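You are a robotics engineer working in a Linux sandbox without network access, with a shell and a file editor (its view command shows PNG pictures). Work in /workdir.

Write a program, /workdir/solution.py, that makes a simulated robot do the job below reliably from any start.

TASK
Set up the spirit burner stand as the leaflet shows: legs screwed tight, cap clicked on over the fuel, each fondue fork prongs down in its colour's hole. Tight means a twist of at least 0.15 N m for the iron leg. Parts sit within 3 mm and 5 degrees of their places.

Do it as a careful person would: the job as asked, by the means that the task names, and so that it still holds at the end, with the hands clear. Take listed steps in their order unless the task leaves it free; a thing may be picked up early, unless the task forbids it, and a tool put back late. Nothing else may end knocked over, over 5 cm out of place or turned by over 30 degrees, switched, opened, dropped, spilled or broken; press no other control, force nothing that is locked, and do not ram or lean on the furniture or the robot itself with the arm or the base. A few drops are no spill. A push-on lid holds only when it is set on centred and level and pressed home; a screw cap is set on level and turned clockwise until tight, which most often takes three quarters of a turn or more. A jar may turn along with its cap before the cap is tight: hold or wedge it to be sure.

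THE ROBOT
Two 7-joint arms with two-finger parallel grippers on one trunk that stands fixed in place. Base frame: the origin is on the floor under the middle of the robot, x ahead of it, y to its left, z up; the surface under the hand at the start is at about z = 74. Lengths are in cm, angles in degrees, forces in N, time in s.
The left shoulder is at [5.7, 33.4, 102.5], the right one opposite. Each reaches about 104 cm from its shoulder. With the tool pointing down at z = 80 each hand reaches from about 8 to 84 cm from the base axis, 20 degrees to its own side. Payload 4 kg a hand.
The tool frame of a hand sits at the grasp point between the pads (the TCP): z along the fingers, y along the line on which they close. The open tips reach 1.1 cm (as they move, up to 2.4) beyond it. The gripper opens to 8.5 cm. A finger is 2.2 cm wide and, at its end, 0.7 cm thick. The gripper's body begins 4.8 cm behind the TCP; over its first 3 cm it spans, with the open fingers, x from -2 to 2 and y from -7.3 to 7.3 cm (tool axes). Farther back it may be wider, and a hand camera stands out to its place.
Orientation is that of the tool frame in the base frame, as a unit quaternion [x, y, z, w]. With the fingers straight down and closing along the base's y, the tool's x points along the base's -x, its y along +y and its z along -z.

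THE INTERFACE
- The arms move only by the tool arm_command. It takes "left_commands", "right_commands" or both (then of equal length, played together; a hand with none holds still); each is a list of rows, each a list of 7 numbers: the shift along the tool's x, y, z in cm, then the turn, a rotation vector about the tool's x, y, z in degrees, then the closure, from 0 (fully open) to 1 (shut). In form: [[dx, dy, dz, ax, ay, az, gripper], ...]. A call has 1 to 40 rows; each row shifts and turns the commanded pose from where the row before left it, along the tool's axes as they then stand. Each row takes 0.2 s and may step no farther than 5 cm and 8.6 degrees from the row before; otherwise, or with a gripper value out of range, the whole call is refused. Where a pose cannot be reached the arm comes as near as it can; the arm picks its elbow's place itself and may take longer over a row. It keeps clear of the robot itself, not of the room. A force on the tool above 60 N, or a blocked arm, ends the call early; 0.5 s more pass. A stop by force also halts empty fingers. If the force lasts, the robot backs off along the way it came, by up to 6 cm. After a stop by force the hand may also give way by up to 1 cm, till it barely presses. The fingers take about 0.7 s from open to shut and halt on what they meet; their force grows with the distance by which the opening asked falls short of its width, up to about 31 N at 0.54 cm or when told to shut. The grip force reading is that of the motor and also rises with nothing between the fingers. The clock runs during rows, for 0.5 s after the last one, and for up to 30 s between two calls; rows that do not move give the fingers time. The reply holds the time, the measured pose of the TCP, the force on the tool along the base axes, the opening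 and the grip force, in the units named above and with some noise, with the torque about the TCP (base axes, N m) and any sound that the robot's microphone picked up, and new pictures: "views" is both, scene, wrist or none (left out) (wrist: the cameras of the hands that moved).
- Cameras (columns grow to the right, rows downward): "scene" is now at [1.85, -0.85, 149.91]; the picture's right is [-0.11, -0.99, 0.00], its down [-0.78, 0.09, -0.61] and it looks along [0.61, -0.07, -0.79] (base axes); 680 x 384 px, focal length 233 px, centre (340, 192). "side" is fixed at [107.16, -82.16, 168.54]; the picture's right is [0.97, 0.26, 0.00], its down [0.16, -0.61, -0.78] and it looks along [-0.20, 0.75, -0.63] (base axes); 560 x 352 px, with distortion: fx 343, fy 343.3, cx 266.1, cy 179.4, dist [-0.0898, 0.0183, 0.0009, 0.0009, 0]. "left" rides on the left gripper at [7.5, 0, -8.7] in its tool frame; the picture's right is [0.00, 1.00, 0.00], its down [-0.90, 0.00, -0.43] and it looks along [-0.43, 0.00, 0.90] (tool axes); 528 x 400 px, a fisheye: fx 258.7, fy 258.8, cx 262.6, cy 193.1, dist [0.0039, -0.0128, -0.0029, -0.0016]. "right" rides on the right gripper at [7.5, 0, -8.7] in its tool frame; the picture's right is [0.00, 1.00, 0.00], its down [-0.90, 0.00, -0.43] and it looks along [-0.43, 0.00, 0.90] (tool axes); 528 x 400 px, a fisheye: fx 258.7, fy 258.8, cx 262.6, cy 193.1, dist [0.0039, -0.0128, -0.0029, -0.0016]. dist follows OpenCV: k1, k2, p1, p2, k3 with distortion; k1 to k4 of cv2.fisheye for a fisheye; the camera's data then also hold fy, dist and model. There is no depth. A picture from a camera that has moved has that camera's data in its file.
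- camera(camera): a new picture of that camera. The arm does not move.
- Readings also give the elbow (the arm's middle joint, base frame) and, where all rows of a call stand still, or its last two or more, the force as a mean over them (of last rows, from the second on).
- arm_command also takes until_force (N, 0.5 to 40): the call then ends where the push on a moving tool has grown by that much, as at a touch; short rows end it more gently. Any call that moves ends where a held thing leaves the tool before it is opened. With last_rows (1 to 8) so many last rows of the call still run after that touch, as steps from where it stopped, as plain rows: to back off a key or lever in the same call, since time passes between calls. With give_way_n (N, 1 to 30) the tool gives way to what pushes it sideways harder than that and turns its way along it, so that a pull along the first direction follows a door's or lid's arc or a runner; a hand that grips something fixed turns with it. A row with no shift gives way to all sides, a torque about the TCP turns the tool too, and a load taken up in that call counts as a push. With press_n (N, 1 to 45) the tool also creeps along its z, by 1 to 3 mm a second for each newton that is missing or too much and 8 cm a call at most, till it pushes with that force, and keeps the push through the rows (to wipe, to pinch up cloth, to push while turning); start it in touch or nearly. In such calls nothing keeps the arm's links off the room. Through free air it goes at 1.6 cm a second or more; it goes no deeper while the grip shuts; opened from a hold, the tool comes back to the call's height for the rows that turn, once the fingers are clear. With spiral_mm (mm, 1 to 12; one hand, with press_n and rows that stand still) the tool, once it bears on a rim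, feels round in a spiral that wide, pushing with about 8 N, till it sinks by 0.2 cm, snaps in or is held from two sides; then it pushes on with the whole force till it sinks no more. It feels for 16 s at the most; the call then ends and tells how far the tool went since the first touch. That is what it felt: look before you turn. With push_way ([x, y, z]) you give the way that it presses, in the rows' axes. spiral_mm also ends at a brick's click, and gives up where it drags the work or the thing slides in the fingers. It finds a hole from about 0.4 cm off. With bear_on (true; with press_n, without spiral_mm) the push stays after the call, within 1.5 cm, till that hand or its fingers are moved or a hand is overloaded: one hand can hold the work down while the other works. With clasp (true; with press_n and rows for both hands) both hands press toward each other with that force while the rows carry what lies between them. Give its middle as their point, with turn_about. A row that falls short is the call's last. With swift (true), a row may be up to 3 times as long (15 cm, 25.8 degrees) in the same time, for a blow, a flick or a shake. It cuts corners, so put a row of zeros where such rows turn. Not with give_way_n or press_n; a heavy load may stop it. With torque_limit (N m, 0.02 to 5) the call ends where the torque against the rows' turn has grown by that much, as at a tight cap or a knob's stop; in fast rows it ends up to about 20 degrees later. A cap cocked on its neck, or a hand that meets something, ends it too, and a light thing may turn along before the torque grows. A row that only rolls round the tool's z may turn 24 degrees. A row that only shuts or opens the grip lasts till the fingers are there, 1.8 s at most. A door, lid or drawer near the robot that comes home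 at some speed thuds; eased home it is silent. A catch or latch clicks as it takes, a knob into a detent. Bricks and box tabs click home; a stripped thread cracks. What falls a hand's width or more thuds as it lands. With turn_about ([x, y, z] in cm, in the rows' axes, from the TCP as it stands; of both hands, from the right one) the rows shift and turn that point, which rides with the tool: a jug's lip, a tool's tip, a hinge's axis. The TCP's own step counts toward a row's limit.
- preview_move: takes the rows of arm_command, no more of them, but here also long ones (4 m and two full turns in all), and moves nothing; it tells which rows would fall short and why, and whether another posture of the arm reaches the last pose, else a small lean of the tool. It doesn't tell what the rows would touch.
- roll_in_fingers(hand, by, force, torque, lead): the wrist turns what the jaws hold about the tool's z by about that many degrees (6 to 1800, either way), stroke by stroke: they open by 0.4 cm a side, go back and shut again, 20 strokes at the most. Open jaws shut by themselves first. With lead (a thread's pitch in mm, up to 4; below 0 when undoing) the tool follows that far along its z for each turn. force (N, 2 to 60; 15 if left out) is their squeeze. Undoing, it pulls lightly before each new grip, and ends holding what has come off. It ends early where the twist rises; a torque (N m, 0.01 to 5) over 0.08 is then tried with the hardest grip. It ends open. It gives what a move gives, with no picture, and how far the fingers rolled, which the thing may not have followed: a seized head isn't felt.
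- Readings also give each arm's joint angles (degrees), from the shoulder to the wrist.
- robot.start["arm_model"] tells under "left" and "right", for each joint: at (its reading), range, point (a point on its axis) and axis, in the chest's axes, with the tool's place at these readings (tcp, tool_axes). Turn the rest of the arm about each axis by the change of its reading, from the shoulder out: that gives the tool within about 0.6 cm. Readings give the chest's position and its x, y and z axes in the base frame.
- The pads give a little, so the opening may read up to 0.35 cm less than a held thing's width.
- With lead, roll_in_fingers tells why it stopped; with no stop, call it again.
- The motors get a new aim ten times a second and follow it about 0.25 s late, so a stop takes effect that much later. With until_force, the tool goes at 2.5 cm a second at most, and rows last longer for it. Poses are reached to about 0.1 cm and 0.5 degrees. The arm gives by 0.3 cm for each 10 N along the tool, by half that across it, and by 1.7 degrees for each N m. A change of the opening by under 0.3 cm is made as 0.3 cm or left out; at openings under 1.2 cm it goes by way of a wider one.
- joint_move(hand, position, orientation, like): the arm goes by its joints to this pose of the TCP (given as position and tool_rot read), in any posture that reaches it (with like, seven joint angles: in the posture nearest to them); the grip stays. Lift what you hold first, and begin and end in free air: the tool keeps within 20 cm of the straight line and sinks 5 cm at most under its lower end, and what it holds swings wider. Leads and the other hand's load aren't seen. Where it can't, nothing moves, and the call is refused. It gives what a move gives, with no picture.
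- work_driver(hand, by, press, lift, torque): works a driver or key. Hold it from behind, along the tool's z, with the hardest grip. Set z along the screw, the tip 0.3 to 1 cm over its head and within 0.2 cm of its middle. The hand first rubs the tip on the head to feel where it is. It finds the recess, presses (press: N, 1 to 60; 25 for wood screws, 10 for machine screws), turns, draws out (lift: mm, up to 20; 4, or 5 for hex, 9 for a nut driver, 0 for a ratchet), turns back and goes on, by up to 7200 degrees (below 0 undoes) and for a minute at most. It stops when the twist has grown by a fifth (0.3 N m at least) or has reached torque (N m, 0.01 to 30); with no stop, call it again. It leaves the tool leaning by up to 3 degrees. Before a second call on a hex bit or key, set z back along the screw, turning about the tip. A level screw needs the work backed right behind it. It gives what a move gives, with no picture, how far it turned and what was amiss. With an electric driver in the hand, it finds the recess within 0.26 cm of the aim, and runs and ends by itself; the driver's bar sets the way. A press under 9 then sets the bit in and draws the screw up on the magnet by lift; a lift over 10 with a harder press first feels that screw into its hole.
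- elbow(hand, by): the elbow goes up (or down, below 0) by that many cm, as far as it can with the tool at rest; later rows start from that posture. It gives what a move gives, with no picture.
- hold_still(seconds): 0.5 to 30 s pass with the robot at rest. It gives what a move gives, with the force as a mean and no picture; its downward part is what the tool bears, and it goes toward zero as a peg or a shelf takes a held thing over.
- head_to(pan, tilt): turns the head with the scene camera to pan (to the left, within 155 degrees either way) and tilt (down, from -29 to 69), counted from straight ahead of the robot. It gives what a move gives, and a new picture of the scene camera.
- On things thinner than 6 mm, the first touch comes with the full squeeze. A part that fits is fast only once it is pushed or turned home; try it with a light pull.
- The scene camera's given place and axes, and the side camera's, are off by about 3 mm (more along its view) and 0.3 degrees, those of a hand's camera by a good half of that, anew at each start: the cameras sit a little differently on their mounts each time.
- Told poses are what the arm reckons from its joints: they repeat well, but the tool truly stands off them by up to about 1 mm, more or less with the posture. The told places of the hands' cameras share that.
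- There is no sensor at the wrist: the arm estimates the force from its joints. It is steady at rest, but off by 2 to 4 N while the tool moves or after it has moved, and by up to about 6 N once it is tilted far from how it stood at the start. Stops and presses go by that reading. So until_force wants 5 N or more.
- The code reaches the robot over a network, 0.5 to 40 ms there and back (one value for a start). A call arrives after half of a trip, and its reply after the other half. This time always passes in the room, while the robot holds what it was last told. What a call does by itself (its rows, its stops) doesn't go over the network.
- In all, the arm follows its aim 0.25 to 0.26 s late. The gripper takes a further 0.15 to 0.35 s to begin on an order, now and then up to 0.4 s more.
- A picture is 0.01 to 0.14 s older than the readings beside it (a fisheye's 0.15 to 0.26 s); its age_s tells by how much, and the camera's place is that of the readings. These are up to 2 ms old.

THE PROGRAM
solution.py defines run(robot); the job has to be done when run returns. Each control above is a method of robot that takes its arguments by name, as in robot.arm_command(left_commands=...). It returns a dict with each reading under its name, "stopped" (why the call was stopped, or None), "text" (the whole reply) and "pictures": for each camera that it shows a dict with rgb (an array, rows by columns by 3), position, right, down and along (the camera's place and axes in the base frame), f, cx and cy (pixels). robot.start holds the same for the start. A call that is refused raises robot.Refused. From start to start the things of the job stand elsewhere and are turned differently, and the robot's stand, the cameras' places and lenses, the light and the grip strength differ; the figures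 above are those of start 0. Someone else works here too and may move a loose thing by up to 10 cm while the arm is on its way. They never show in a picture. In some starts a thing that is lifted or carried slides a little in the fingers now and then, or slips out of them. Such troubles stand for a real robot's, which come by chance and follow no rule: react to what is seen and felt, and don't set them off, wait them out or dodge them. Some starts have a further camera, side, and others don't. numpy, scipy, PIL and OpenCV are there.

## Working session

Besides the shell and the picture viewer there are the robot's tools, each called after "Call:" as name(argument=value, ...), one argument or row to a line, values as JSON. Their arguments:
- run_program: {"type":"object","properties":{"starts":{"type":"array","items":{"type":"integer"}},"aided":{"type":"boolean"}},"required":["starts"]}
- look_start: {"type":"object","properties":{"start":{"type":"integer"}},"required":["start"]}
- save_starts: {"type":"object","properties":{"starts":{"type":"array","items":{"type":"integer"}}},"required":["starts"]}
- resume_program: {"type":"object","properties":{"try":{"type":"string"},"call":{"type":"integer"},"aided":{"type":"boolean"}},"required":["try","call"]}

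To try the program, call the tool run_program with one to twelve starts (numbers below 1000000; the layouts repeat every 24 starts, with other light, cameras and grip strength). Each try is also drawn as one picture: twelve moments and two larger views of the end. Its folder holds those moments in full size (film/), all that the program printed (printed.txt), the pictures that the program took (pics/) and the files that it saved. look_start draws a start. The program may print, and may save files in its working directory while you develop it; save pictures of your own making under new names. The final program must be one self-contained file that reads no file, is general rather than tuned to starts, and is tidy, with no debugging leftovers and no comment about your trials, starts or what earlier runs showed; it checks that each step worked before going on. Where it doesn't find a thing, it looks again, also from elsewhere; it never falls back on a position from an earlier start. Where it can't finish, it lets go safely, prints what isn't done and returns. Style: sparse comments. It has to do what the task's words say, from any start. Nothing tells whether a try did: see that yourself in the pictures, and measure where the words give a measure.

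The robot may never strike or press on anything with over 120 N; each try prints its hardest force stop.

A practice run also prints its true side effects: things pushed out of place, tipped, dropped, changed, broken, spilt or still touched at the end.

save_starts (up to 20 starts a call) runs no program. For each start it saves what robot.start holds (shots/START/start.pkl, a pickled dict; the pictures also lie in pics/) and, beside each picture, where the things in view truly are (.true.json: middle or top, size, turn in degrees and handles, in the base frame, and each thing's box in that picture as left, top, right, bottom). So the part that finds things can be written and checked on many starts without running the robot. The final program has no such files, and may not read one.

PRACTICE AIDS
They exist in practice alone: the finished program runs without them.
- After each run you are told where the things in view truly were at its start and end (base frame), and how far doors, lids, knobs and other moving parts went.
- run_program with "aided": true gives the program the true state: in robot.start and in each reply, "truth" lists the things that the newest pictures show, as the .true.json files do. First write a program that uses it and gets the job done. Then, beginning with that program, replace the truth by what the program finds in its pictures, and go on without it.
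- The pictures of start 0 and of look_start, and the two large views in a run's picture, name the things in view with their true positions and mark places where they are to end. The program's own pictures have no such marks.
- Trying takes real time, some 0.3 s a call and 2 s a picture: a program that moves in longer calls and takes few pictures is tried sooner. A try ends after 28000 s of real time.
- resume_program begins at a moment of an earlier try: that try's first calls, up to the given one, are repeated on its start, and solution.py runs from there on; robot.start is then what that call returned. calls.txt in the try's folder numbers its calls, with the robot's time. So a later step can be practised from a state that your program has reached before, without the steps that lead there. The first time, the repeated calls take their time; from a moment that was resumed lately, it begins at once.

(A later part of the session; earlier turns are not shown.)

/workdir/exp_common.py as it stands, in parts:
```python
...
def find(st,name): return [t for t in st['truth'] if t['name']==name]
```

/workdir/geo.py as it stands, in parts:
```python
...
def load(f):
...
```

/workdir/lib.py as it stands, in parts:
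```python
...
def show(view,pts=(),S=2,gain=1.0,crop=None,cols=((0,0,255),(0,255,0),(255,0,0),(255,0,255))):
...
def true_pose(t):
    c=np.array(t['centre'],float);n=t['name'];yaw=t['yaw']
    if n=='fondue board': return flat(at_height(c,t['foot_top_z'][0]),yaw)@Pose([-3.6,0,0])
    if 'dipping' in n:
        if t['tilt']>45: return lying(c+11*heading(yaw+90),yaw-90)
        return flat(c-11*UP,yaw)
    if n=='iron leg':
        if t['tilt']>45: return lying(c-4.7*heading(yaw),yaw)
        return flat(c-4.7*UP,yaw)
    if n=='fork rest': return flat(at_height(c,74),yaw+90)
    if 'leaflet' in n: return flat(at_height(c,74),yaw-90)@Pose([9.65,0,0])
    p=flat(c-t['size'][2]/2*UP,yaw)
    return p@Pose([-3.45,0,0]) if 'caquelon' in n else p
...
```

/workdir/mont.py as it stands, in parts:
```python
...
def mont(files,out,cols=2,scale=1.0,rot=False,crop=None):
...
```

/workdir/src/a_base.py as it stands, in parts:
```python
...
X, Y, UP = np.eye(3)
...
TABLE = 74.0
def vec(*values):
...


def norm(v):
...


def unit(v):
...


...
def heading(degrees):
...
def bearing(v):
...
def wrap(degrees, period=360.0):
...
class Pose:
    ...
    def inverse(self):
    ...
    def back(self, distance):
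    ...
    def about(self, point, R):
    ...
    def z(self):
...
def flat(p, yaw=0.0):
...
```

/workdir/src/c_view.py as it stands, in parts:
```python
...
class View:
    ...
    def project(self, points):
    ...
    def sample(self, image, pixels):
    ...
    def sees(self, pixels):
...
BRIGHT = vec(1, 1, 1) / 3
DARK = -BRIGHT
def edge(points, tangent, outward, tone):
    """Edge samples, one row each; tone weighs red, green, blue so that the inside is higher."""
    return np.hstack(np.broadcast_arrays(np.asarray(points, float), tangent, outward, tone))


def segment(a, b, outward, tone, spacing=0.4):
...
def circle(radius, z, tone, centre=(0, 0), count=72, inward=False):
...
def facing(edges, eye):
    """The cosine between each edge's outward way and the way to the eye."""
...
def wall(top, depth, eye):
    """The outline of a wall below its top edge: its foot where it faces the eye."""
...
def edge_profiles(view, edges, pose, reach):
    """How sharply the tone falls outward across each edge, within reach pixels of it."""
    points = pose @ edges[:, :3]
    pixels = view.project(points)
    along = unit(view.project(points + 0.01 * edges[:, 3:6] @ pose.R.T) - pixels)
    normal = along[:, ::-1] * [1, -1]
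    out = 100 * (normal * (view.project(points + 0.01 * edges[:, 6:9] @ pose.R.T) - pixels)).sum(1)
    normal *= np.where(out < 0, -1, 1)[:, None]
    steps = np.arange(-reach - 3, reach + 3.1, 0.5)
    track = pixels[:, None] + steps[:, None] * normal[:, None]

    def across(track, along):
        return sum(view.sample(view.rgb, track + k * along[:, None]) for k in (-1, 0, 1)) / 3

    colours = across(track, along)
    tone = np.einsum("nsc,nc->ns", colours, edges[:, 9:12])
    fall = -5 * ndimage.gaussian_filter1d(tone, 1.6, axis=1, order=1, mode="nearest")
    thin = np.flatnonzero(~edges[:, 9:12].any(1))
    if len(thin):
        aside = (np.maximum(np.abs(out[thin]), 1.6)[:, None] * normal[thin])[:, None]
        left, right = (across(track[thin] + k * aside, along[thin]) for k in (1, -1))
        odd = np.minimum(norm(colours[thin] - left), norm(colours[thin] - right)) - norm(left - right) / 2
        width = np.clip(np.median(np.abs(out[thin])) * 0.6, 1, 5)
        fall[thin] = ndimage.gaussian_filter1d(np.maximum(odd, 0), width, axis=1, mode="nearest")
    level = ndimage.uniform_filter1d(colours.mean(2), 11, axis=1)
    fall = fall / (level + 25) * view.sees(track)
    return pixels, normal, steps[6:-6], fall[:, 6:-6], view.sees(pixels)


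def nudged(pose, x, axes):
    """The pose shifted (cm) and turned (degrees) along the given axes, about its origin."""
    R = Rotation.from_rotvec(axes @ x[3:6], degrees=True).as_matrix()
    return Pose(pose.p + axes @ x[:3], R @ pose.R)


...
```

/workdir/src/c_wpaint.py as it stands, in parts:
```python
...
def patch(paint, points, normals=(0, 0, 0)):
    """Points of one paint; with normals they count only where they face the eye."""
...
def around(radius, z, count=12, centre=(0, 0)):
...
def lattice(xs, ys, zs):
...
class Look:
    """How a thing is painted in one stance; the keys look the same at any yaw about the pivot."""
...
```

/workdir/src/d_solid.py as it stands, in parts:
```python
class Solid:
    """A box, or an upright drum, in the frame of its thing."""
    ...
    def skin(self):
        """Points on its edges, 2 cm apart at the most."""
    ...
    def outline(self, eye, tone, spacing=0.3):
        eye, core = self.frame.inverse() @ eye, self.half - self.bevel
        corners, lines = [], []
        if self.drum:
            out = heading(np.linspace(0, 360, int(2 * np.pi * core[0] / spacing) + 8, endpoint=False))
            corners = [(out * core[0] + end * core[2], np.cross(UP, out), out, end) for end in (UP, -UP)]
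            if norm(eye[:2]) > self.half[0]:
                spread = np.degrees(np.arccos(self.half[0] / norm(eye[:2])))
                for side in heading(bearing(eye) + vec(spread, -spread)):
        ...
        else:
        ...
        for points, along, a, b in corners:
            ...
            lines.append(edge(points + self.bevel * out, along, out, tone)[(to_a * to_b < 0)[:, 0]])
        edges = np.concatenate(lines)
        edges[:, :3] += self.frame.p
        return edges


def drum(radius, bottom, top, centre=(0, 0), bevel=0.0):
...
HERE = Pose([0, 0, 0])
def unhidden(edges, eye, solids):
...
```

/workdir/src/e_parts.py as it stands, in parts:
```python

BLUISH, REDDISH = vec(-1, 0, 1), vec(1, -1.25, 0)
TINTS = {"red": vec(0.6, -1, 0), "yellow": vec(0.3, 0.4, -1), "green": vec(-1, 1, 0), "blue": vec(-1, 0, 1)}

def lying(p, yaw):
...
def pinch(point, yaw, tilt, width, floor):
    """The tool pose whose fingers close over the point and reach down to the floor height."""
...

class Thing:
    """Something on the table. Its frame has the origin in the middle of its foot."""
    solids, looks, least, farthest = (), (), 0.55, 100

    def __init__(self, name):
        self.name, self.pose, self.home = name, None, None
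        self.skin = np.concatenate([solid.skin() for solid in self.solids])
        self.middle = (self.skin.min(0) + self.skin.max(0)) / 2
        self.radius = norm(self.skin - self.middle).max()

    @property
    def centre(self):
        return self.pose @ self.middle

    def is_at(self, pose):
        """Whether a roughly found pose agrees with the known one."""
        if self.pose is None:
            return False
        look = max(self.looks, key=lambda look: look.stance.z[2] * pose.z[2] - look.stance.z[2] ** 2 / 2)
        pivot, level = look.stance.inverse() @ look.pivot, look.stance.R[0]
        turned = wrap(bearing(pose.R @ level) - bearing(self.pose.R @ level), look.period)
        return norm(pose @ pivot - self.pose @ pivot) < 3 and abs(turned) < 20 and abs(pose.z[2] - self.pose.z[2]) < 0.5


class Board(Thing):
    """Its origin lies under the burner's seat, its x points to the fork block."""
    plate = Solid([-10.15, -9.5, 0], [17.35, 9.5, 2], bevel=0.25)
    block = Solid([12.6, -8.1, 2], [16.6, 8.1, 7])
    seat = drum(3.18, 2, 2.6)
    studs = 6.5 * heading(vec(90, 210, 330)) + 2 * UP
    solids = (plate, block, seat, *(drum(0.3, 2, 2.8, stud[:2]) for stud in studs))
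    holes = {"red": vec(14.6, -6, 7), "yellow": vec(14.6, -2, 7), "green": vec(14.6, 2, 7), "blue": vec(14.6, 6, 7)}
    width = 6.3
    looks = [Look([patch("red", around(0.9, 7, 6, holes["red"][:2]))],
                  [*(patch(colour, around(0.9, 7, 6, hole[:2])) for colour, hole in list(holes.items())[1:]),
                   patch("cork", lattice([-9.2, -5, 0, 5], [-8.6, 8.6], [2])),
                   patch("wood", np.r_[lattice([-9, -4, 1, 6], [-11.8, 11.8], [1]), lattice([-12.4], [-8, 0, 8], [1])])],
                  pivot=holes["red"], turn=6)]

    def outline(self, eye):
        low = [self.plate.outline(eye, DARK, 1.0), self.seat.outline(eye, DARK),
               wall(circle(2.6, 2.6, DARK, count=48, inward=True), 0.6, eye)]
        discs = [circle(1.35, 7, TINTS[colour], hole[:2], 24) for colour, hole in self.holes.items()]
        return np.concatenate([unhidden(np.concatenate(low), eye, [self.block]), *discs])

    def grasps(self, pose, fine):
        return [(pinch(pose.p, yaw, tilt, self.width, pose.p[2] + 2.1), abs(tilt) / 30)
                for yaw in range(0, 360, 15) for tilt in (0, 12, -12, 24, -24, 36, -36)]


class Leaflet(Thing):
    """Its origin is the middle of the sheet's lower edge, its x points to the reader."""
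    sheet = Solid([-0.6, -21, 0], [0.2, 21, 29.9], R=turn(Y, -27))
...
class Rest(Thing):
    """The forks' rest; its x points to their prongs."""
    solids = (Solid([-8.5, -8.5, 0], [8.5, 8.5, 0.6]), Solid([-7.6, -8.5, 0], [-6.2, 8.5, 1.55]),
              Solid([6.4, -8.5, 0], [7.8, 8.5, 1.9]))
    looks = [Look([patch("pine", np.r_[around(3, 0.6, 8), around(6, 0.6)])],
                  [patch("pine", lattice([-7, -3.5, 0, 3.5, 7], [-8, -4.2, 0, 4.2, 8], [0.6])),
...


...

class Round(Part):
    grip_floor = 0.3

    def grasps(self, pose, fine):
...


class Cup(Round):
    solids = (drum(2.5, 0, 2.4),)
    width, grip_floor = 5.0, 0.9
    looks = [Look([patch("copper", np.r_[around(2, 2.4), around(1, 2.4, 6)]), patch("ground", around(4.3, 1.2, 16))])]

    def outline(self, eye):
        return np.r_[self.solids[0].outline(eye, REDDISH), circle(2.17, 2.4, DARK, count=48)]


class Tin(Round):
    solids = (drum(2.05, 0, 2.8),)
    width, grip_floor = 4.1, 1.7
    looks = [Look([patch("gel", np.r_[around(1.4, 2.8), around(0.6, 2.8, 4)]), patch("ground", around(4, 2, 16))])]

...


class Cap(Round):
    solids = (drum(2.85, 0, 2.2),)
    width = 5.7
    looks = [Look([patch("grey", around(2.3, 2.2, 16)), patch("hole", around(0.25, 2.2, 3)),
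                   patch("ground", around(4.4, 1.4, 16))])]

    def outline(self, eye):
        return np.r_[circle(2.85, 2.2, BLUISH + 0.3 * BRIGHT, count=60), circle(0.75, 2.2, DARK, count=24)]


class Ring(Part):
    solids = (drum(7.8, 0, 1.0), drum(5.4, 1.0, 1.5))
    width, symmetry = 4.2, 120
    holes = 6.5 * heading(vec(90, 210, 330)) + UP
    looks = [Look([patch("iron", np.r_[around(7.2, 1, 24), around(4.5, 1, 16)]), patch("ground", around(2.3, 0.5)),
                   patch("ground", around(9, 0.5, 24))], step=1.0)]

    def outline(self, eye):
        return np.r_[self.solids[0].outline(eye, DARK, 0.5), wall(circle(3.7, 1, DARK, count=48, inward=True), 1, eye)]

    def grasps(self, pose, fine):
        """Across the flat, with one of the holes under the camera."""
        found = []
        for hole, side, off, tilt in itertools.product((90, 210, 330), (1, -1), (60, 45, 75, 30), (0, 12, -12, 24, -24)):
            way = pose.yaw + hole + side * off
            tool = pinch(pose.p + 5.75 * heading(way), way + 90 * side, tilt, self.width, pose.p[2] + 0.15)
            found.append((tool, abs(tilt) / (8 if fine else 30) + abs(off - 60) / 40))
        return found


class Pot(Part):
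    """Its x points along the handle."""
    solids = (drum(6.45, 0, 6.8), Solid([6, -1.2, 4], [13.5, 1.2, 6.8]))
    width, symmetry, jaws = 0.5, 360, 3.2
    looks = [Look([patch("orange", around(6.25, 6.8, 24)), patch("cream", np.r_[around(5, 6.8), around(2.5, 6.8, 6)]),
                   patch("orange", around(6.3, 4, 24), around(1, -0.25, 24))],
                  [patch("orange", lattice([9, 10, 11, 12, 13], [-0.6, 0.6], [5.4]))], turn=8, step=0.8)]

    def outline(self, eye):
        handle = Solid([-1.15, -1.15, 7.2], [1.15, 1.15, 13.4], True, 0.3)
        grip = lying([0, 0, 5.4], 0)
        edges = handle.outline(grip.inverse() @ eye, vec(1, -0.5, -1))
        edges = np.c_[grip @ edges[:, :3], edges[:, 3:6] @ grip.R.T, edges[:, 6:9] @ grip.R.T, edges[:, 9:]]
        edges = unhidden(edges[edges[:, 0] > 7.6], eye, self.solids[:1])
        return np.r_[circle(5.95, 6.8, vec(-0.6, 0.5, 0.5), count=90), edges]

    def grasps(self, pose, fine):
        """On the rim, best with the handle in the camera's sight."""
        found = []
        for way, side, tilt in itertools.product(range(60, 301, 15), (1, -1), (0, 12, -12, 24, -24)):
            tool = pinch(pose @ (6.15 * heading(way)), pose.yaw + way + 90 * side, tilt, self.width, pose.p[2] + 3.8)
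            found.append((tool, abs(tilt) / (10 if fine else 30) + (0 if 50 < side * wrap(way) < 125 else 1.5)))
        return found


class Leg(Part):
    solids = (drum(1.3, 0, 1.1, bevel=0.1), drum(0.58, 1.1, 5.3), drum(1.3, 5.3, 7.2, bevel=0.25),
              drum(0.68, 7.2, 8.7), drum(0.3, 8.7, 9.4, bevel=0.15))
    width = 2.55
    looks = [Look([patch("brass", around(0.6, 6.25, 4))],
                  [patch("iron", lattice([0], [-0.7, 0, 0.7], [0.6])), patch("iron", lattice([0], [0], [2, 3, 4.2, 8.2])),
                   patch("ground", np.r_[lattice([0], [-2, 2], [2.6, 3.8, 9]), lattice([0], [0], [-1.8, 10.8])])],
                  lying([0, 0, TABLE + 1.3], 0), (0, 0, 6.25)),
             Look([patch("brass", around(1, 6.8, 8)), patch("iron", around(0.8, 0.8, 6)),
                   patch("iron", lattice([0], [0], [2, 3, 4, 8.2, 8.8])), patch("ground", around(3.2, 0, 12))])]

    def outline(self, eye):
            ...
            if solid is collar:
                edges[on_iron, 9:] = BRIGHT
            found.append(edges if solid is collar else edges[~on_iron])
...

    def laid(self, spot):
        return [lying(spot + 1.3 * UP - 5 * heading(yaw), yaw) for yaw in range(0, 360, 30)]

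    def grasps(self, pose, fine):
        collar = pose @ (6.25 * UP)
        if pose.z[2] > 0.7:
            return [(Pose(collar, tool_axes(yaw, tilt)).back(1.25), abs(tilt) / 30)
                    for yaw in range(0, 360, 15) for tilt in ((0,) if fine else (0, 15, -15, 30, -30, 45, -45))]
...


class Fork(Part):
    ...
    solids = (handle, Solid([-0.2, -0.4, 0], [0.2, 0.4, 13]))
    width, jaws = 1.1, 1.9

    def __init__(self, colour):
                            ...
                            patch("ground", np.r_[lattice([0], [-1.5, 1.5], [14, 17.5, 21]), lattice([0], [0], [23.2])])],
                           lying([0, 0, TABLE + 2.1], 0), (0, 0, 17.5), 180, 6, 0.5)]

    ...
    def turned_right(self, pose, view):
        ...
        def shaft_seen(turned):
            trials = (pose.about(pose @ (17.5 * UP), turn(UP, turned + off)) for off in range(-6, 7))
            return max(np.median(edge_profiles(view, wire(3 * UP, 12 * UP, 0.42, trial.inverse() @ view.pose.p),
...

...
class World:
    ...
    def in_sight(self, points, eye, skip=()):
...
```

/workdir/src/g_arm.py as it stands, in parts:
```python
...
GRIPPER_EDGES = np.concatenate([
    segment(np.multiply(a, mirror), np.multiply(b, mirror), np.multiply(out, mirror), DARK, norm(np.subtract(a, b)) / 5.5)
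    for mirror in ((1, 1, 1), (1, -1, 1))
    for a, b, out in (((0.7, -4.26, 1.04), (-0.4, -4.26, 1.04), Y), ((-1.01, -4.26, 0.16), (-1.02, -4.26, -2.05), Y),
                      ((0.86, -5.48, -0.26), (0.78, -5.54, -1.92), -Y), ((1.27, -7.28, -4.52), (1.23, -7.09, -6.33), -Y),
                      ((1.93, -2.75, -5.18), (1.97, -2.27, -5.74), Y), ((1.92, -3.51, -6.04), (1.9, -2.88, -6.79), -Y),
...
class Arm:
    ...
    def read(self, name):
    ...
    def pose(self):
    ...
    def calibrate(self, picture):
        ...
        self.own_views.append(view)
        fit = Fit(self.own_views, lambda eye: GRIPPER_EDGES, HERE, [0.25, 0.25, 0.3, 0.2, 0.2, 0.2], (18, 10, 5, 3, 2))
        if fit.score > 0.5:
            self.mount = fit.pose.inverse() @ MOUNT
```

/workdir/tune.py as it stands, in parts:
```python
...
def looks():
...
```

View /workdir/v/a.png

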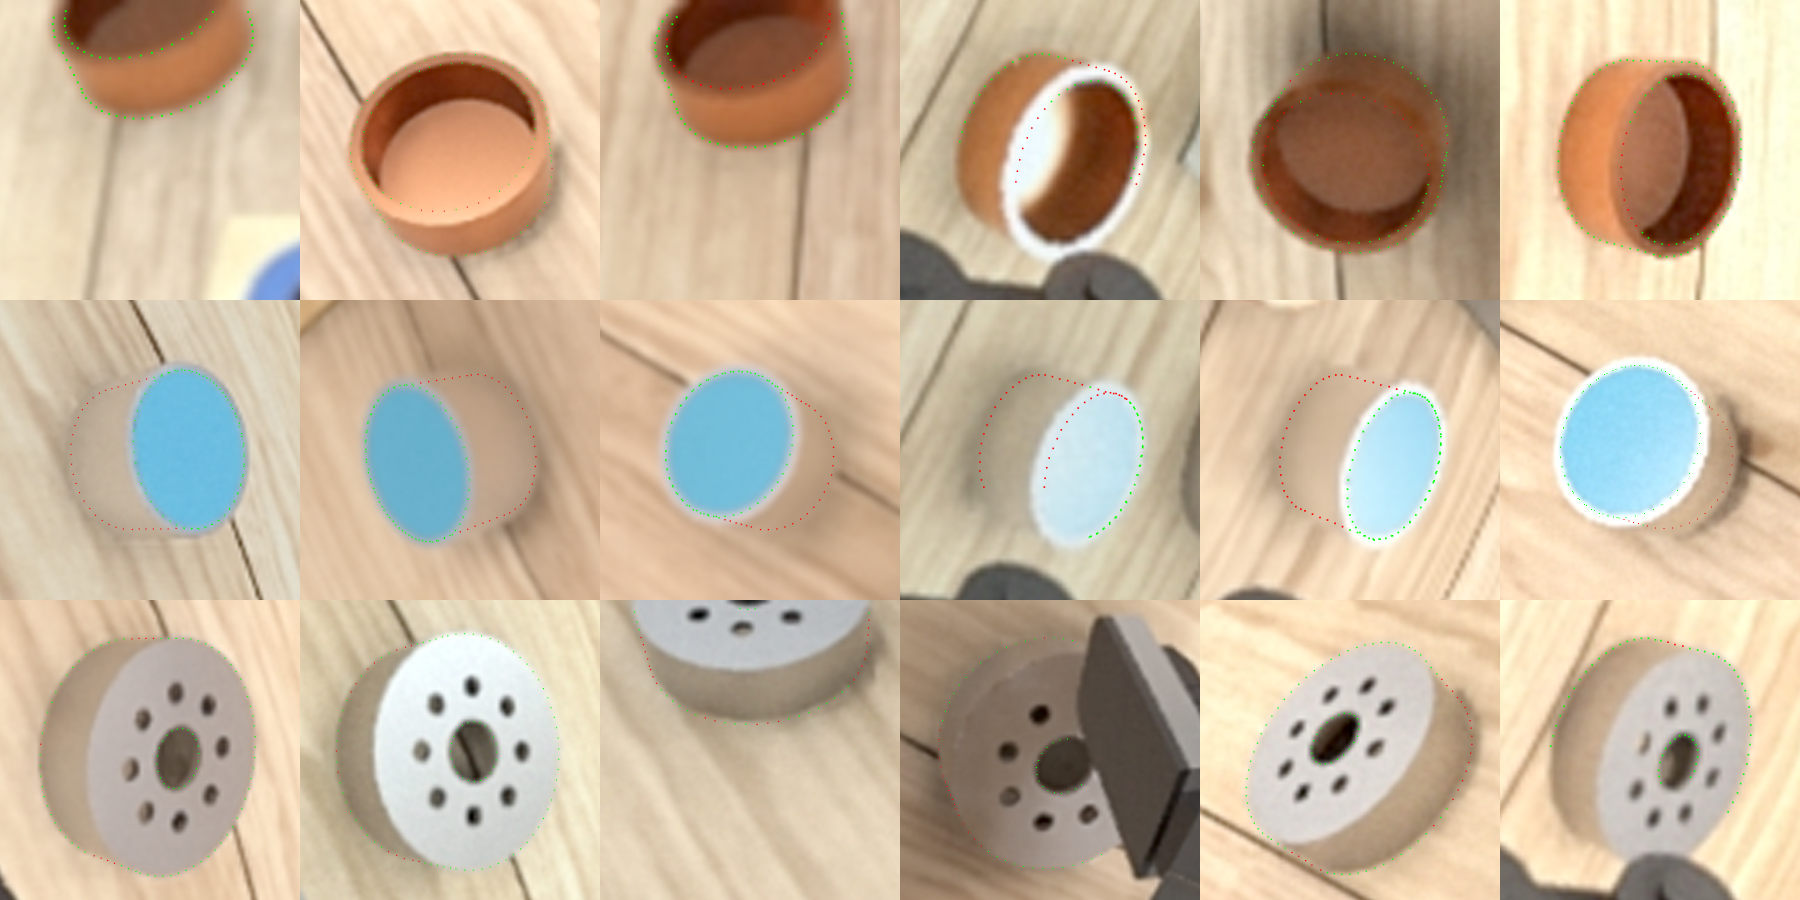

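```bash
cd /workdir; python - <<'E'
from tune import *
ims=[]
for d,w,n,v in looks():
    if n=='pot ring':
        c=w.ring.centre;r=int(8.5*260/norm(c-v.pose.p));ims.append(cv2.resize(show(v,[],3,1.8,(v.project(c),r)),(400,400),interpolation=cv2.INTER_AREA))
for d,w,n,v in looks():
    if n=='yellow fork' and len(ims)<12:
        c=w.forks[1].centre;ims.append(cv2.resize(show(v,[],3,1.0,(v.project(c),140)),(400,400),interpolation=cv2.INTER_AREA))
mont(ims,'v/a.png',4)
E
grep -rhi "heard" runs/0*/printed.txt | sort | uniq -c | head; python - <<'E'
import pickle
L=pickle.load(open('/workdir/runs/009_start15/log.pkl','rb'))
def walk(o):
    if isinstance(o,dict) and 'text' in o:
        if 'snap' in o['text']: print([k for k in o]);print(o['text'])
    elif isinstance(o,(list,tuple)):
        for x in o: walk(x)
    elif isinstance(o,dict):
        for x in o.values(): walk(x)
walk(L)
E
```

```text
      1 press30    t107 p[44.03  5.61 79.25] F[-5.32, -4.86, 20.84] M[-0.13, 0.13, 0.09] o5.61 g31.0  ['heard: snap']
['stopped', 'text', 'clock', 'left_position', 'left_tool_rot', 'left_force', 'left_mean force', 'left_moment', 'left_opening', 'left_finger_force', 'left_joint angles', 'left_elbow', 'right_position', 'right_tool_rot', 'right_force', 'right_mean force', 'right_moment', 'right_opening', 'right_finger_force', 'right_joint angles', 'right_elbow', "right joints allow a turn about the tool's z of", 'chest position', 'chest axes', 'head pan, tilt', 'heard', 'truth', 'pictures']
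clock: 107.2
left_position: [39.95, 44.98, 100.0]
left_tool_rot: [-0.5, 0.866, -0.002, 0.0]
left_force: [-0.3, -0.4, 0.4]
left_mean force: [-0.06, -0.33, 0.3]
left_moment: [0.06, 0.01, -0.04]
left_opening: 8.51
left_finger_force: 0.0
left_joint angles: [-44.8, 12.4, -30.2, 103.4, 6.5, 66.0, 132.5]
left_elbow: [11.71, 39.61, 143.59]
right_position: [44.03, 5.61, 79.25]
right_tool_rot: [0.258, 0.966, 0.001, -0.001]
right_force: [-7.8, -7.2, 26.0]
right_mean force: [-5.32, -4.86, 20.84]
right_moment: [-0.13, 0.13, 0.09]
right_opening: 5.61
right_finger_force: 31.0
right_joint angles: [30.1, 50.6, -27.0, 84.0, 26.4, 51.7, 84.9]
right_elbow: [34.3, -17.29, 129.39]
right joints allow a turn about the tool's z of: [320.0, -110.0]
chest position: [-0.05, -0.01, 102.48]
chest axes: [[1.0, 0.0, 0.0005], [0.0, 1.0, 0.0002], [-0.0005, -0.0002, 1.0]]
head pan, tilt: [5.4, 53.9]
heard: snap
```

View /workdir/v/a.png

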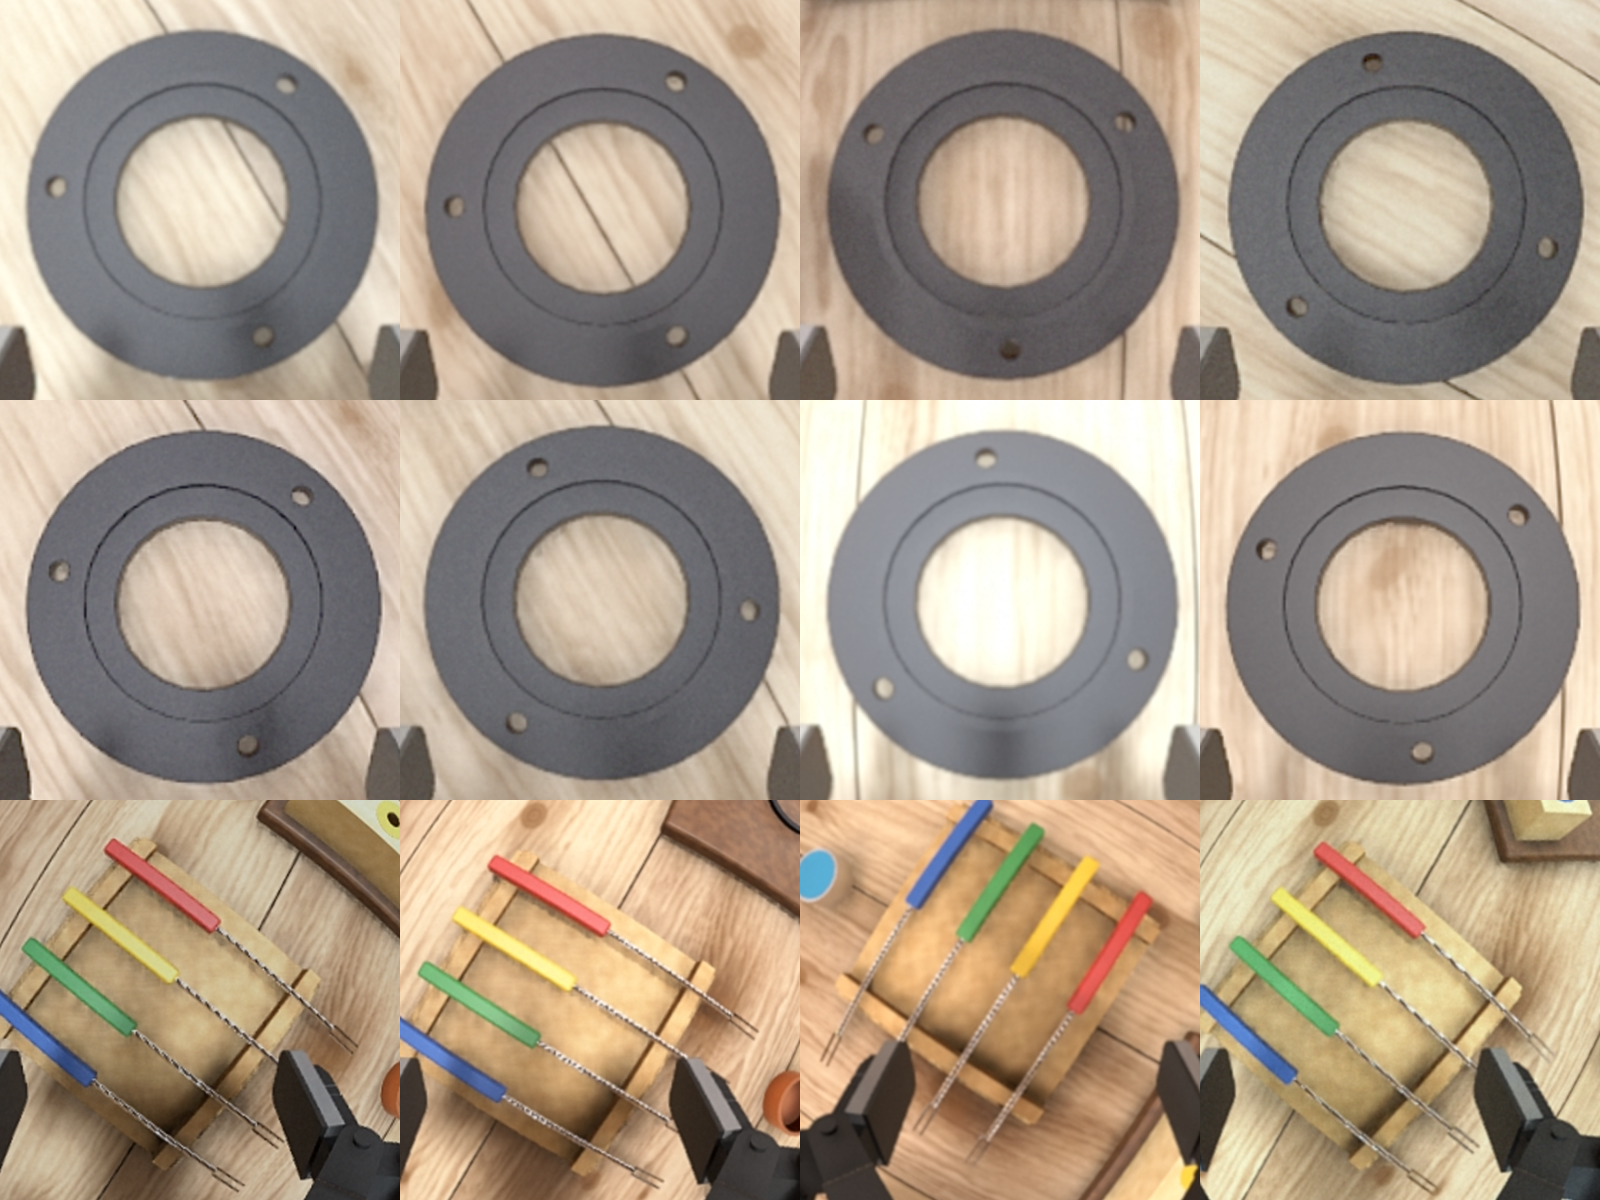

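```bash
cd /workdir; python - <<'E'
import re
def sub(f,a,b,n=1):
    s=open(f).read();assert s.count(a)>=1,(f,a);s=s.replace(a,b) if n==0 else s.replace(a,b,n);open(f,'w').write(s)
f='src/c_view.py'
sub(f,'''    """Edge samples, one row each; tone weighs red, green, blue so that the inside is higher."""
    return np.hstack(np.broadcast_arrays(np.asarray(points, float), tangent, outward, tone))
''','''    """Edge samples, one row each; a tone, or either of two, weighs the colours so that the inside is higher."""
    return np.hstack(np.broadcast_arrays(np.asarray(points, float), tangent, outward, *np.resize(tone, (2, 3))))


def moved(edges, pose):
    return np.c_[pose @ edges[:, :3], edges[:, 3:6] @ pose.R.T, edges[:, 6:9] @ pose.R.T, edges[:, 9:]]
''')
sub(f,'''    tone = np.einsum("nsc,nc->ns", colours, edges[:, 9:12])
    fall = -5 * ndimage.gaussian_filter1d(tone, 1.6, axis=1, order=1, mode="nearest")
''','''    tones = colours @ np.stack([edges[:, 9:12], edges[:, 12:15]], -1)
    fall = -5 * ndimage.gaussian_filter1d(tones, 1.6, axis=1, order=1, mode="nearest").min(2)
''')
s=open(f).read();i=s.index('def nudged')
s=s[:i]+'''def nudged(pose, x, frame):
    """The pose shifted (cm) and turned (degrees) along the axes of a frame and about its origin."""
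    return pose.about(frame.p, Rotation.from_rotvec(frame.R @ x[3:6], degrees=True).as_matrix()) + frame.R @ x[:3]


class Fit:
    """Moves a model until its edges lie on those in the views; slack is the spread allowed in the frame."""

    def __init__(self, views, outline, pose, slack, reaches, frame, in_sight=None):
        spread = np.maximum(np.r_[slack, 0.2], 1e-5)
        x = np.zeros(7)
        self.pose, self.shift, self.spread = pose, x[:6], spread[:6]
        for reach in reaches:
            rows = [self.measure(view, outline, pose, x, frame, reach, in_sight) for view in views]
            J, miss, weight, self.edges = (np.concatenate(part) for part in zip(*rows))
            self.count = len(miss)
            if self.count < 12:
                self.score = 0.0
                return
            step = np.zeros(7)
            for scale in np.geomspace(max(reach / 2, 0.6), max(reach / 6, 0.45), 7):
                w = weight / (1 + ((miss - J @ step) / scale) ** 2) ** 2
                H = J.T @ (J * w[:, None]) + np.diag(spread ** -2.0)
                step = np.linalg.solve(H, J.T @ (w * miss) - x / spread ** 2)
            x = x + step
            self.found = (np.abs(miss - J @ step) < 1.0) & (weight > 0.15)
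            self.pose, self.score = nudged(pose, x, frame), self.found.mean()
            self.shift, self.spread = x[:6], np.sqrt(np.diag(np.linalg.inv(H)))[:6]

    @staticmethod
    def measure(view, outline, start, x, frame, reach, in_sight):
        pose = nudged(start, x, frame)
        edges = outline(pose.inverse() @ view.pose.p)
        pixels, normal, steps, fall, seen = edge_profiles(view, edges, pose, reach)
        if in_sight is not None:
            seen &= in_sight(pose @ edges[:, :3], view.pose.p)
        peaks = np.where((fall[:, 1:-1] >= fall[:, :-2]) & (fall[:, 1:-1] > fall[:, 2:]), fall[:, 1:-1], 0)
        best = 1 + np.argmax(peaks / (1 + (steps[1:-1] / reach) ** 2), 1)
        row = np.arange(len(edges))
        a, b, c = fall[row, best - 1], fall[row, best], fall[row, best + 1]
        miss = steps[best] + np.clip(0.25 * (a - c) / np.minimum(a - 2 * b + c, -1e-9), -0.3, 0.3) - x[6]
        strength = np.maximum(peaks[row, best - 1], 0)
        J = [((view.project(nudged(start, x + 0.01 * d, frame) @ edges[:, :3]) - pixels) * normal).sum(1) * 100
             for d in np.eye(7)[:6]]
        weight = strength ** 2 / (strength ** 2 + 0.1 ** 2)
        return np.c_[np.array(J).T, np.ones(len(edges))][seen], miss[seen], weight[seen], edges[seen]
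'''
open(f,'w').write(s)
sub('src/g_arm.py','''        fit = Fit(self.own_views, lambda eye: GRIPPER_EDGES, HERE, [0.25, 0.25, 0.3, 0.2, 0.2, 0.2], (18, 10, 5, 3, 2))
''','''        slack = [0.25, 0.25, 0.3, 0.2, 0.2, 0.2]
        fit = Fit(self.own_views, lambda eye: GRIPPER_EDGES, HERE, slack, (18, 10, 5, 3, 2), HERE)
''')
sub('src/d_solid.py','''        edges = np.concatenate(lines)
        edges[:, :3] += self.frame.p
        return edges
''','''        return moved(np.concatenate(lines), self.frame)
''')
f='src/e_parts.py'
sub(f,'''BLUISH, REDDISH = vec(-1, 0, 1), vec(1, -1.25, 0)
''','''BLUISH, REDDISH, ORANGE = vec(-1, 0, 1), vec(1, -1.25, 0), vec(1, -0.5, -1)
''')
s=open(f).read()
def block(name,new):
    global s
    i=s.index('class '+name+'(') if 'class '+name+'(' in s else s.index('class '+name+':')
    j=s.find('\n\n\nclass ',i);s=s[:i]+new.strip('\n')+(s[j:] if j>0 else '\n')
block('Thing','''
class Thing:
    """Something on the table. Its frame has the origin in the middle of its foot."""
    solids, looks, farthest = (), (), 100
    pivot, slant, turns = vec(0, 0, 0), 8, True

    def __init__(self, name):
        self.name, self.pose, self.home = name, None, None
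        self.sure, self.refuted = False, []
        self.skin = np.concatenate([solid.skin() for solid in self.solids])
        self.middle = (self.skin.min(0) + self.skin.max(0)) / 2
        self.radius = norm(self.skin - self.middle).max()

    @property
    def centre(self):
        return self.pose @ self.middle

    def alike(self, a, b):
        """Whether two roughly found poses agree."""
        look = max(self.looks, key=lambda look: look.stance.z[2] * a.z[2] - look.stance.z[2] ** 2 / 2)
        pivot, level = look.stance.inverse() @ look.pivot, look.stance.R[0]
        turned = wrap(bearing(a.R @ level) - bearing(b.R @ level), look.period)
        return norm(a @ pivot - b @ pivot) < 3 and abs(turned) < 20 and abs(a.z[2] - b.z[2]) < 0.5

    def is_at(self, pose):
        return self.pose is not None and self.alike(pose, self.pose)

    def turned_right(self, pose, view):
        return pose
''')
block('Board','''
class Board(Thing):
    """Its origin lies under the burner's seat, its x points to the fork block."""
    plate = Solid([-9.93, -9.45, 0], [17.45, 9.45, 2], bevel=0.15)
    block = Solid([12.5, -8.2, 2], [16.5, 8.2, 7])
    seat = drum(3.05, 2, 2.7)
    studs = 6.4 * heading(vec(90, 210, 330)) + 2 * UP
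    solids = (plate, block, seat, *(drum(0.235, 2, 2.8, stud[:2]) for stud in studs))
    holes = {colour: vec(14.5, 4 * i - 6, 7.05) for i, colour in enumerate(TINTS)}
    width, jaws, pivot = 6.1, 2.4, vec(5, 0, 2)
    looks = [Look([patch("red", around(0.9, 7, 6, holes["red"][:2]))],
                  [*(patch(colour, around(0.9, 7, 6, hole[:2])) for colour, hole in list(holes.items())[1:]),
                   patch("cork", lattice([-9.1, -5, 0, 5], [-8.6, 8.6], [2])),
                   patch("wood", np.r_[lattice([-9, -4, 1, 6], [-11.8, 11.8], [1]), lattice([-12.3], [-8, 0, 8], [1])])],
                  pivot=holes["red"], turn=6)]

    def outline(self, eye):
        low = [self.plate.outline(eye, DARK, 1.0), self.seat.outline(eye, (DARK, BLUISH)),
               wall(circle(2.58, 2.7, (DARK, BLUISH), count=48, inward=True), 0.7, eye),
               *(stud.outline(eye, (BRIGHT, BLUISH)) for stud in self.solids[3:])]
        discs = [circle(1.35, 7.05, TINTS[colour], hole[:2], 24) for colour, hole in self.holes.items()]
        holes = [circle(0.47, 7.05, DARK, hole[:2], 12) for hole in self.holes.values()]
        return np.concatenate([unhidden(np.concatenate(low), eye, [self.block]), *discs, *holes])

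    def grasps(self, pose, fine):
        return [(pinch(pose.p, yaw, tilt, self.width, pose.p[2] + 2.1), abs(tilt) / 30)
                for yaw in range(0, 360, 15) for tilt in (0, 12, -12, 24, -24, 36, -36)]
''')
s=s.replace('''    """The forks' rest; its x points to their prongs."""
    solids = (Solid([-8.5, -8.5, 0], [8.5, 8.5, 0.6]), Solid([-7.6, -8.5, 0], [-6.2, 8.5, 1.55]),
              Solid([6.4, -8.5, 0], [7.8, 8.5, 1.9]))
''','''    solids = (Solid([-8.5, -8.5, 0], [8.5, 8.5, 1.55]),)
''')
s=s.replace('''class Round(Part):
    grip_floor = 0.3
''','''class Round(Part):
    grip_floor, slant, turns = 0.3, 30, False
''')
s=s.replace('''    solids = (drum(2.5, 0, 2.4),)
    width, grip_floor = 5.0, 0.9
''','''    solids = (drum(2.44, 0, 2.37),)
    width, grip_floor, pivot = 4.9, 0.95, 2 * UP
''').replace('''self.solids[0].outline(eye, REDDISH), circle(2.17, 2.4, DARK, count=48)]''','''self.solids[0].outline(eye, (REDDISH, BLUISH)), circle(2.13, 2.37, (DARK, REDDISH), count=48)]''')
s=s.replace('''    width, grip_floor = 4.1, 1.7
''','''    width, grip_floor, pivot = 4.1, 1.7, 2.8 * UP
''')
s=s.replace('''    width = 5.7
''','''    width, pivot = 5.7, 2.2 * UP
''').replace('''circle(2.85, 2.2, BLUISH + 0.3 * BRIGHT, count=60), circle(0.75, 2.2, DARK, count=24)]''','''circle(2.85, 2.2, (BLUISH, BRIGHT), count=60), circle(0.72, 2.2, DARK, count=24)]''')
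block('Ring','''
class Ring(Part):
    solids = (drum(7.8, 0, 0.82), drum(5.6, 0.82, 1.5))
    width, symmetry = 4.05, 120
    holes = Board.studs - 1.18 * UP
    looks = [Look([patch("iron", np.r_[around(7.2, 1, 24), around(4.5, 1, 16)]), patch("ground", around(2.3, 0.5)),
                   patch("ground", around(9, 0.5, 24))], step=1.0)]

    def outline(self, eye):
        found = [self.solids[0].outline(eye, (DARK, BLUISH), 0.5),
                 wall(circle(3.75, 0.82, (DARK, BLUISH), count=48, inward=True), 0.82, eye)]
        for hole in self.holes:
            rim, slope = circle(0.42, 0.82, (DARK, BLUISH), hole[:2], 20, True), (eye - hole) / (eye - hole)[2]
            found.append(wall(rim, 0.82, eye)[np.abs(rim[:, 6:8] @ slope[:2]) >= slope[:2] @ slope[:2]])
        return np.concatenate(found)

    def turned_right(self, pose, view):
        """The pose turned so that its holes lie where they show."""
        pixels = [view.project(pose @ around(radius, 0.6, 360)) for radius in (6.4, 5.75, 7.1)]
        hole, inner, outer = (view.sample(view.rgb, ring) for ring in pixels)
        odd = np.minimum(norm(hole - inner), norm(hole - outer)) * np.all([view.sees(ring) for ring in pixels], 0)
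        odd = np.sqrt(ndimage.gaussian_filter1d(odd, 2, mode="wrap")).reshape(3, 120).sum(0)
        return pose @ flat([0, 0, 0], wrap(np.argmax(odd) - 90, 120))

    def grasps(self, pose, fine):
        """Across the flat, with one of the holes under the camera."""
        found = []
        for hole, side, off, tilt in itertools.product((90, 210, 330), (1, -1), (60, 45, 75, 30), (0, 12, -12, 24, -24)):
            way = pose.yaw + hole + side * off
            tool = pinch(pose.p + 5.78 * heading(way), way + 90 * side, tilt, self.width, pose.p[2] + 0.12)
            found.append((tool, abs(tilt) / (8 if fine else 30) + abs(off - 60) / 40))
        return found
''')
block('Pot','''
class Pot(Part):
    """Its x points along the handle."""
    solids = (drum(6.42, 0, 6.2), Solid([6, -1.2, 3.7], [13.4, 1.2, 6.8]))
    width, symmetry, jaws, pivot = 0.48, 360, 3.2, 6 * UP
    looks = [Look([patch("orange", around(6.17, 6.2, 24)), patch("cream", np.r_[around(5, 6.2), around(2.5, 6.2, 6)]),
                   patch("orange", around(6.3, 4, 24), around(1, -0.25, 24))],
                  [patch("orange", lattice([9, 10, 11, 12, 12.8], [-0.6, 0.6], [5.4]))], turn=8, step=0.8)]

    def outline(self, eye):
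        root, end = vec(7.5, 0, 4.83), vec(12.8, 0, 5.5)
        aside = unit(np.cross(end - root, eye - root))
        handle = np.concatenate([segment(root + 0.98 * out, end + 1.19 * out, out, ORANGE, 0.3) for out in (aside, -aside)])
        rim = circle(6.4, 6.18, ORANGE, count=90)
        return np.r_[circle(5.92, 6.18, vec(-0.6, 0.5, 0.5), count=90), unhidden(handle, eye, self.solids[:1]),
                     rim[(facing(rim, eye) < -0.05) & (rim[:, 0] < 6)]]

    def grasps(self, pose, fine):
        """On the rim, best with the handle in the camera's sight."""
        found = []
        for way, side, tilt in itertools.product(range(60, 301, 15), (1, -1), (0, 12, -12, 24, -24)):
            tool = pinch(pose @ (6.15 * heading(way)), pose.yaw + way + 90 * side, tilt, self.width, pose.p[2] + 3.8)
            found.append((tool, abs(tilt) / (10 if fine else 30) + (0 if 50 < side * wrap(way) < 125 else 1.5)))
        return found
''')
s=s.replace('''    solids = (drum(1.3, 0, 1.1, bevel=0.1), drum(0.58, 1.1, 5.3), drum(1.3, 5.3, 7.2, bevel=0.25),
              drum(0.68, 7.2, 8.7), drum(0.3, 8.7, 9.4, bevel=0.15))
    width = 2.55
''','''    solids = (drum(1.24, 0, 1.06, bevel=0.1), drum(0.55, 1.6, 5.03), drum(1.23, 5.03, 6.86, bevel=0.26),
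              drum(0.63, 6.86, 8.53), drum(0.3, 8.53, 9.38, bevel=0.15), drum(0.87, 1.06, 1.42, bevel=0.14))
    width, pivot, slant = 2.48, 4.7 * UP, 25
''').replace('around(0.6, 6.25, 4)','around(0.6, 5.95, 4)').replace('[2, 3, 4.2, 8.2]','[2, 3, 4.1, 8]').replace('lying([0, 0, TABLE + 1.3], 0), (0, 0, 6.25))','lying([0, 0, TABLE + 1.25], 0), (0, 0, 5.95))').replace('around(1, 6.8, 8)','around(1, 6.4, 8)').replace('[2, 3, 4, 8.2, 8.8]','[2, 3, 4, 8, 8.7]').replace('spot + 1.3 * UP','spot + 1.25 * UP').replace('pose @ (6.25 * UP)','pose @ (5.95 * UP)').replace('.back(1.25), abs(tilt) / 30)','.back(1.4), abs(tilt) / 30)').replace('edges[on_iron, 9:] = BRIGHT','edges[on_iron, 9:] = np.tile(BRIGHT, 2)')
s=s.replace('''    width, jaws = 1.1, 1.9
''','''    width, jaws, pivot = 1.1, 1.9, 17.5 * UP
''').replace('lying([0, 0, TABLE + 2.1], 0), (0, 0, 17.5), 180','lying([0, 0, TABLE + 0.55], 0), self.pivot, 180').replace('pose @ (17.5 * UP)','pose @ self.pivot')
open(f,'w').write(s)
E
sed -i 's/Pose(\[-3.6,0,0\])/Pose([-3.75,0,0])/' lib.py; sed -n '/^class Fork/,/^class World/p' src/e_parts.py; python -c "import lib"
```

```text
class Fork(Part):
    """Its origin is between the points of the prongs, its z runs to the handle."""
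    handle = Solid([-0.55, -0.55, 13], [0.55, 0.55, 22], bevel=0.1)
    solids = (handle, Solid([-0.2, -0.4, 0], [0.2, 0.4, 13]))
    width, jaws, pivot = 1.1, 1.9, 17.5 * UP

    def __init__(self, colour):
        super().__init__(colour + " fork")
        self.colour = colour
        self.looks = [Look([patch(colour, [0, 0, 17.5])],
                           [patch(colour, lattice([0], [0], np.linspace(13.4, 21.6, 9))),
                            patch("ground", np.r_[lattice([0], [-1.5, 1.5], [14, 17.5, 21]), lattice([0], [0], [23.2])])],
                           lying([0, 0, TABLE + 0.55], 0), self.pivot, 180, 6, 0.5)]

    def outline(self, eye):
        shaft = unhidden(wire(2.8 * UP, 12.6 * UP, 0.42, eye), eye, [self.handle])
        return np.r_[self.handle.outline(eye, TINTS[self.colour], 0.25), shaft]

    def turned_right(self, pose, view):
        """The lying pose, or its reverse about the handle if the shaft shows on the other side."""
        def shaft_seen(turned):
            trials = (pose.about(pose @ self.pivot, turn(UP, turned + off)) for off in range(-6, 7))
            return max(np.median(edge_profiles(view, wire(3 * UP, 12 * UP, 0.42, trial.inverse() @ view.pose.p),
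                                               trial, 2)[3], 0).max() for trial in trials)

        return pose.about(pose @ self.pivot, turn(UP, max((0, 180), key=shaft_seen)))

    def laid(self, spot):
        return [lying(spot + 0.55 * UP - 13 * heading(yaw), yaw) for yaw in range(0, 360, 30)]

    def grasps(self, pose, fine):
        point, yaw, found = pose @ (17.3 * UP), bearing(pose.z), []
        floor = max(point[2] - 1.05, TABLE + 0.12)
        for tilt, side in itertools.product(range(-15 if fine else -45, 46, 15), (0, 1)):
            tool = pinch(point, yaw + 180 * side, tilt * (2 * side - 1), self.width, floor)
            found.append((tool + 0.9 * np.sin(np.radians(tilt)) * -heading(yaw), abs(tilt - 25 * fine) / 40))
        return found


class World:
```

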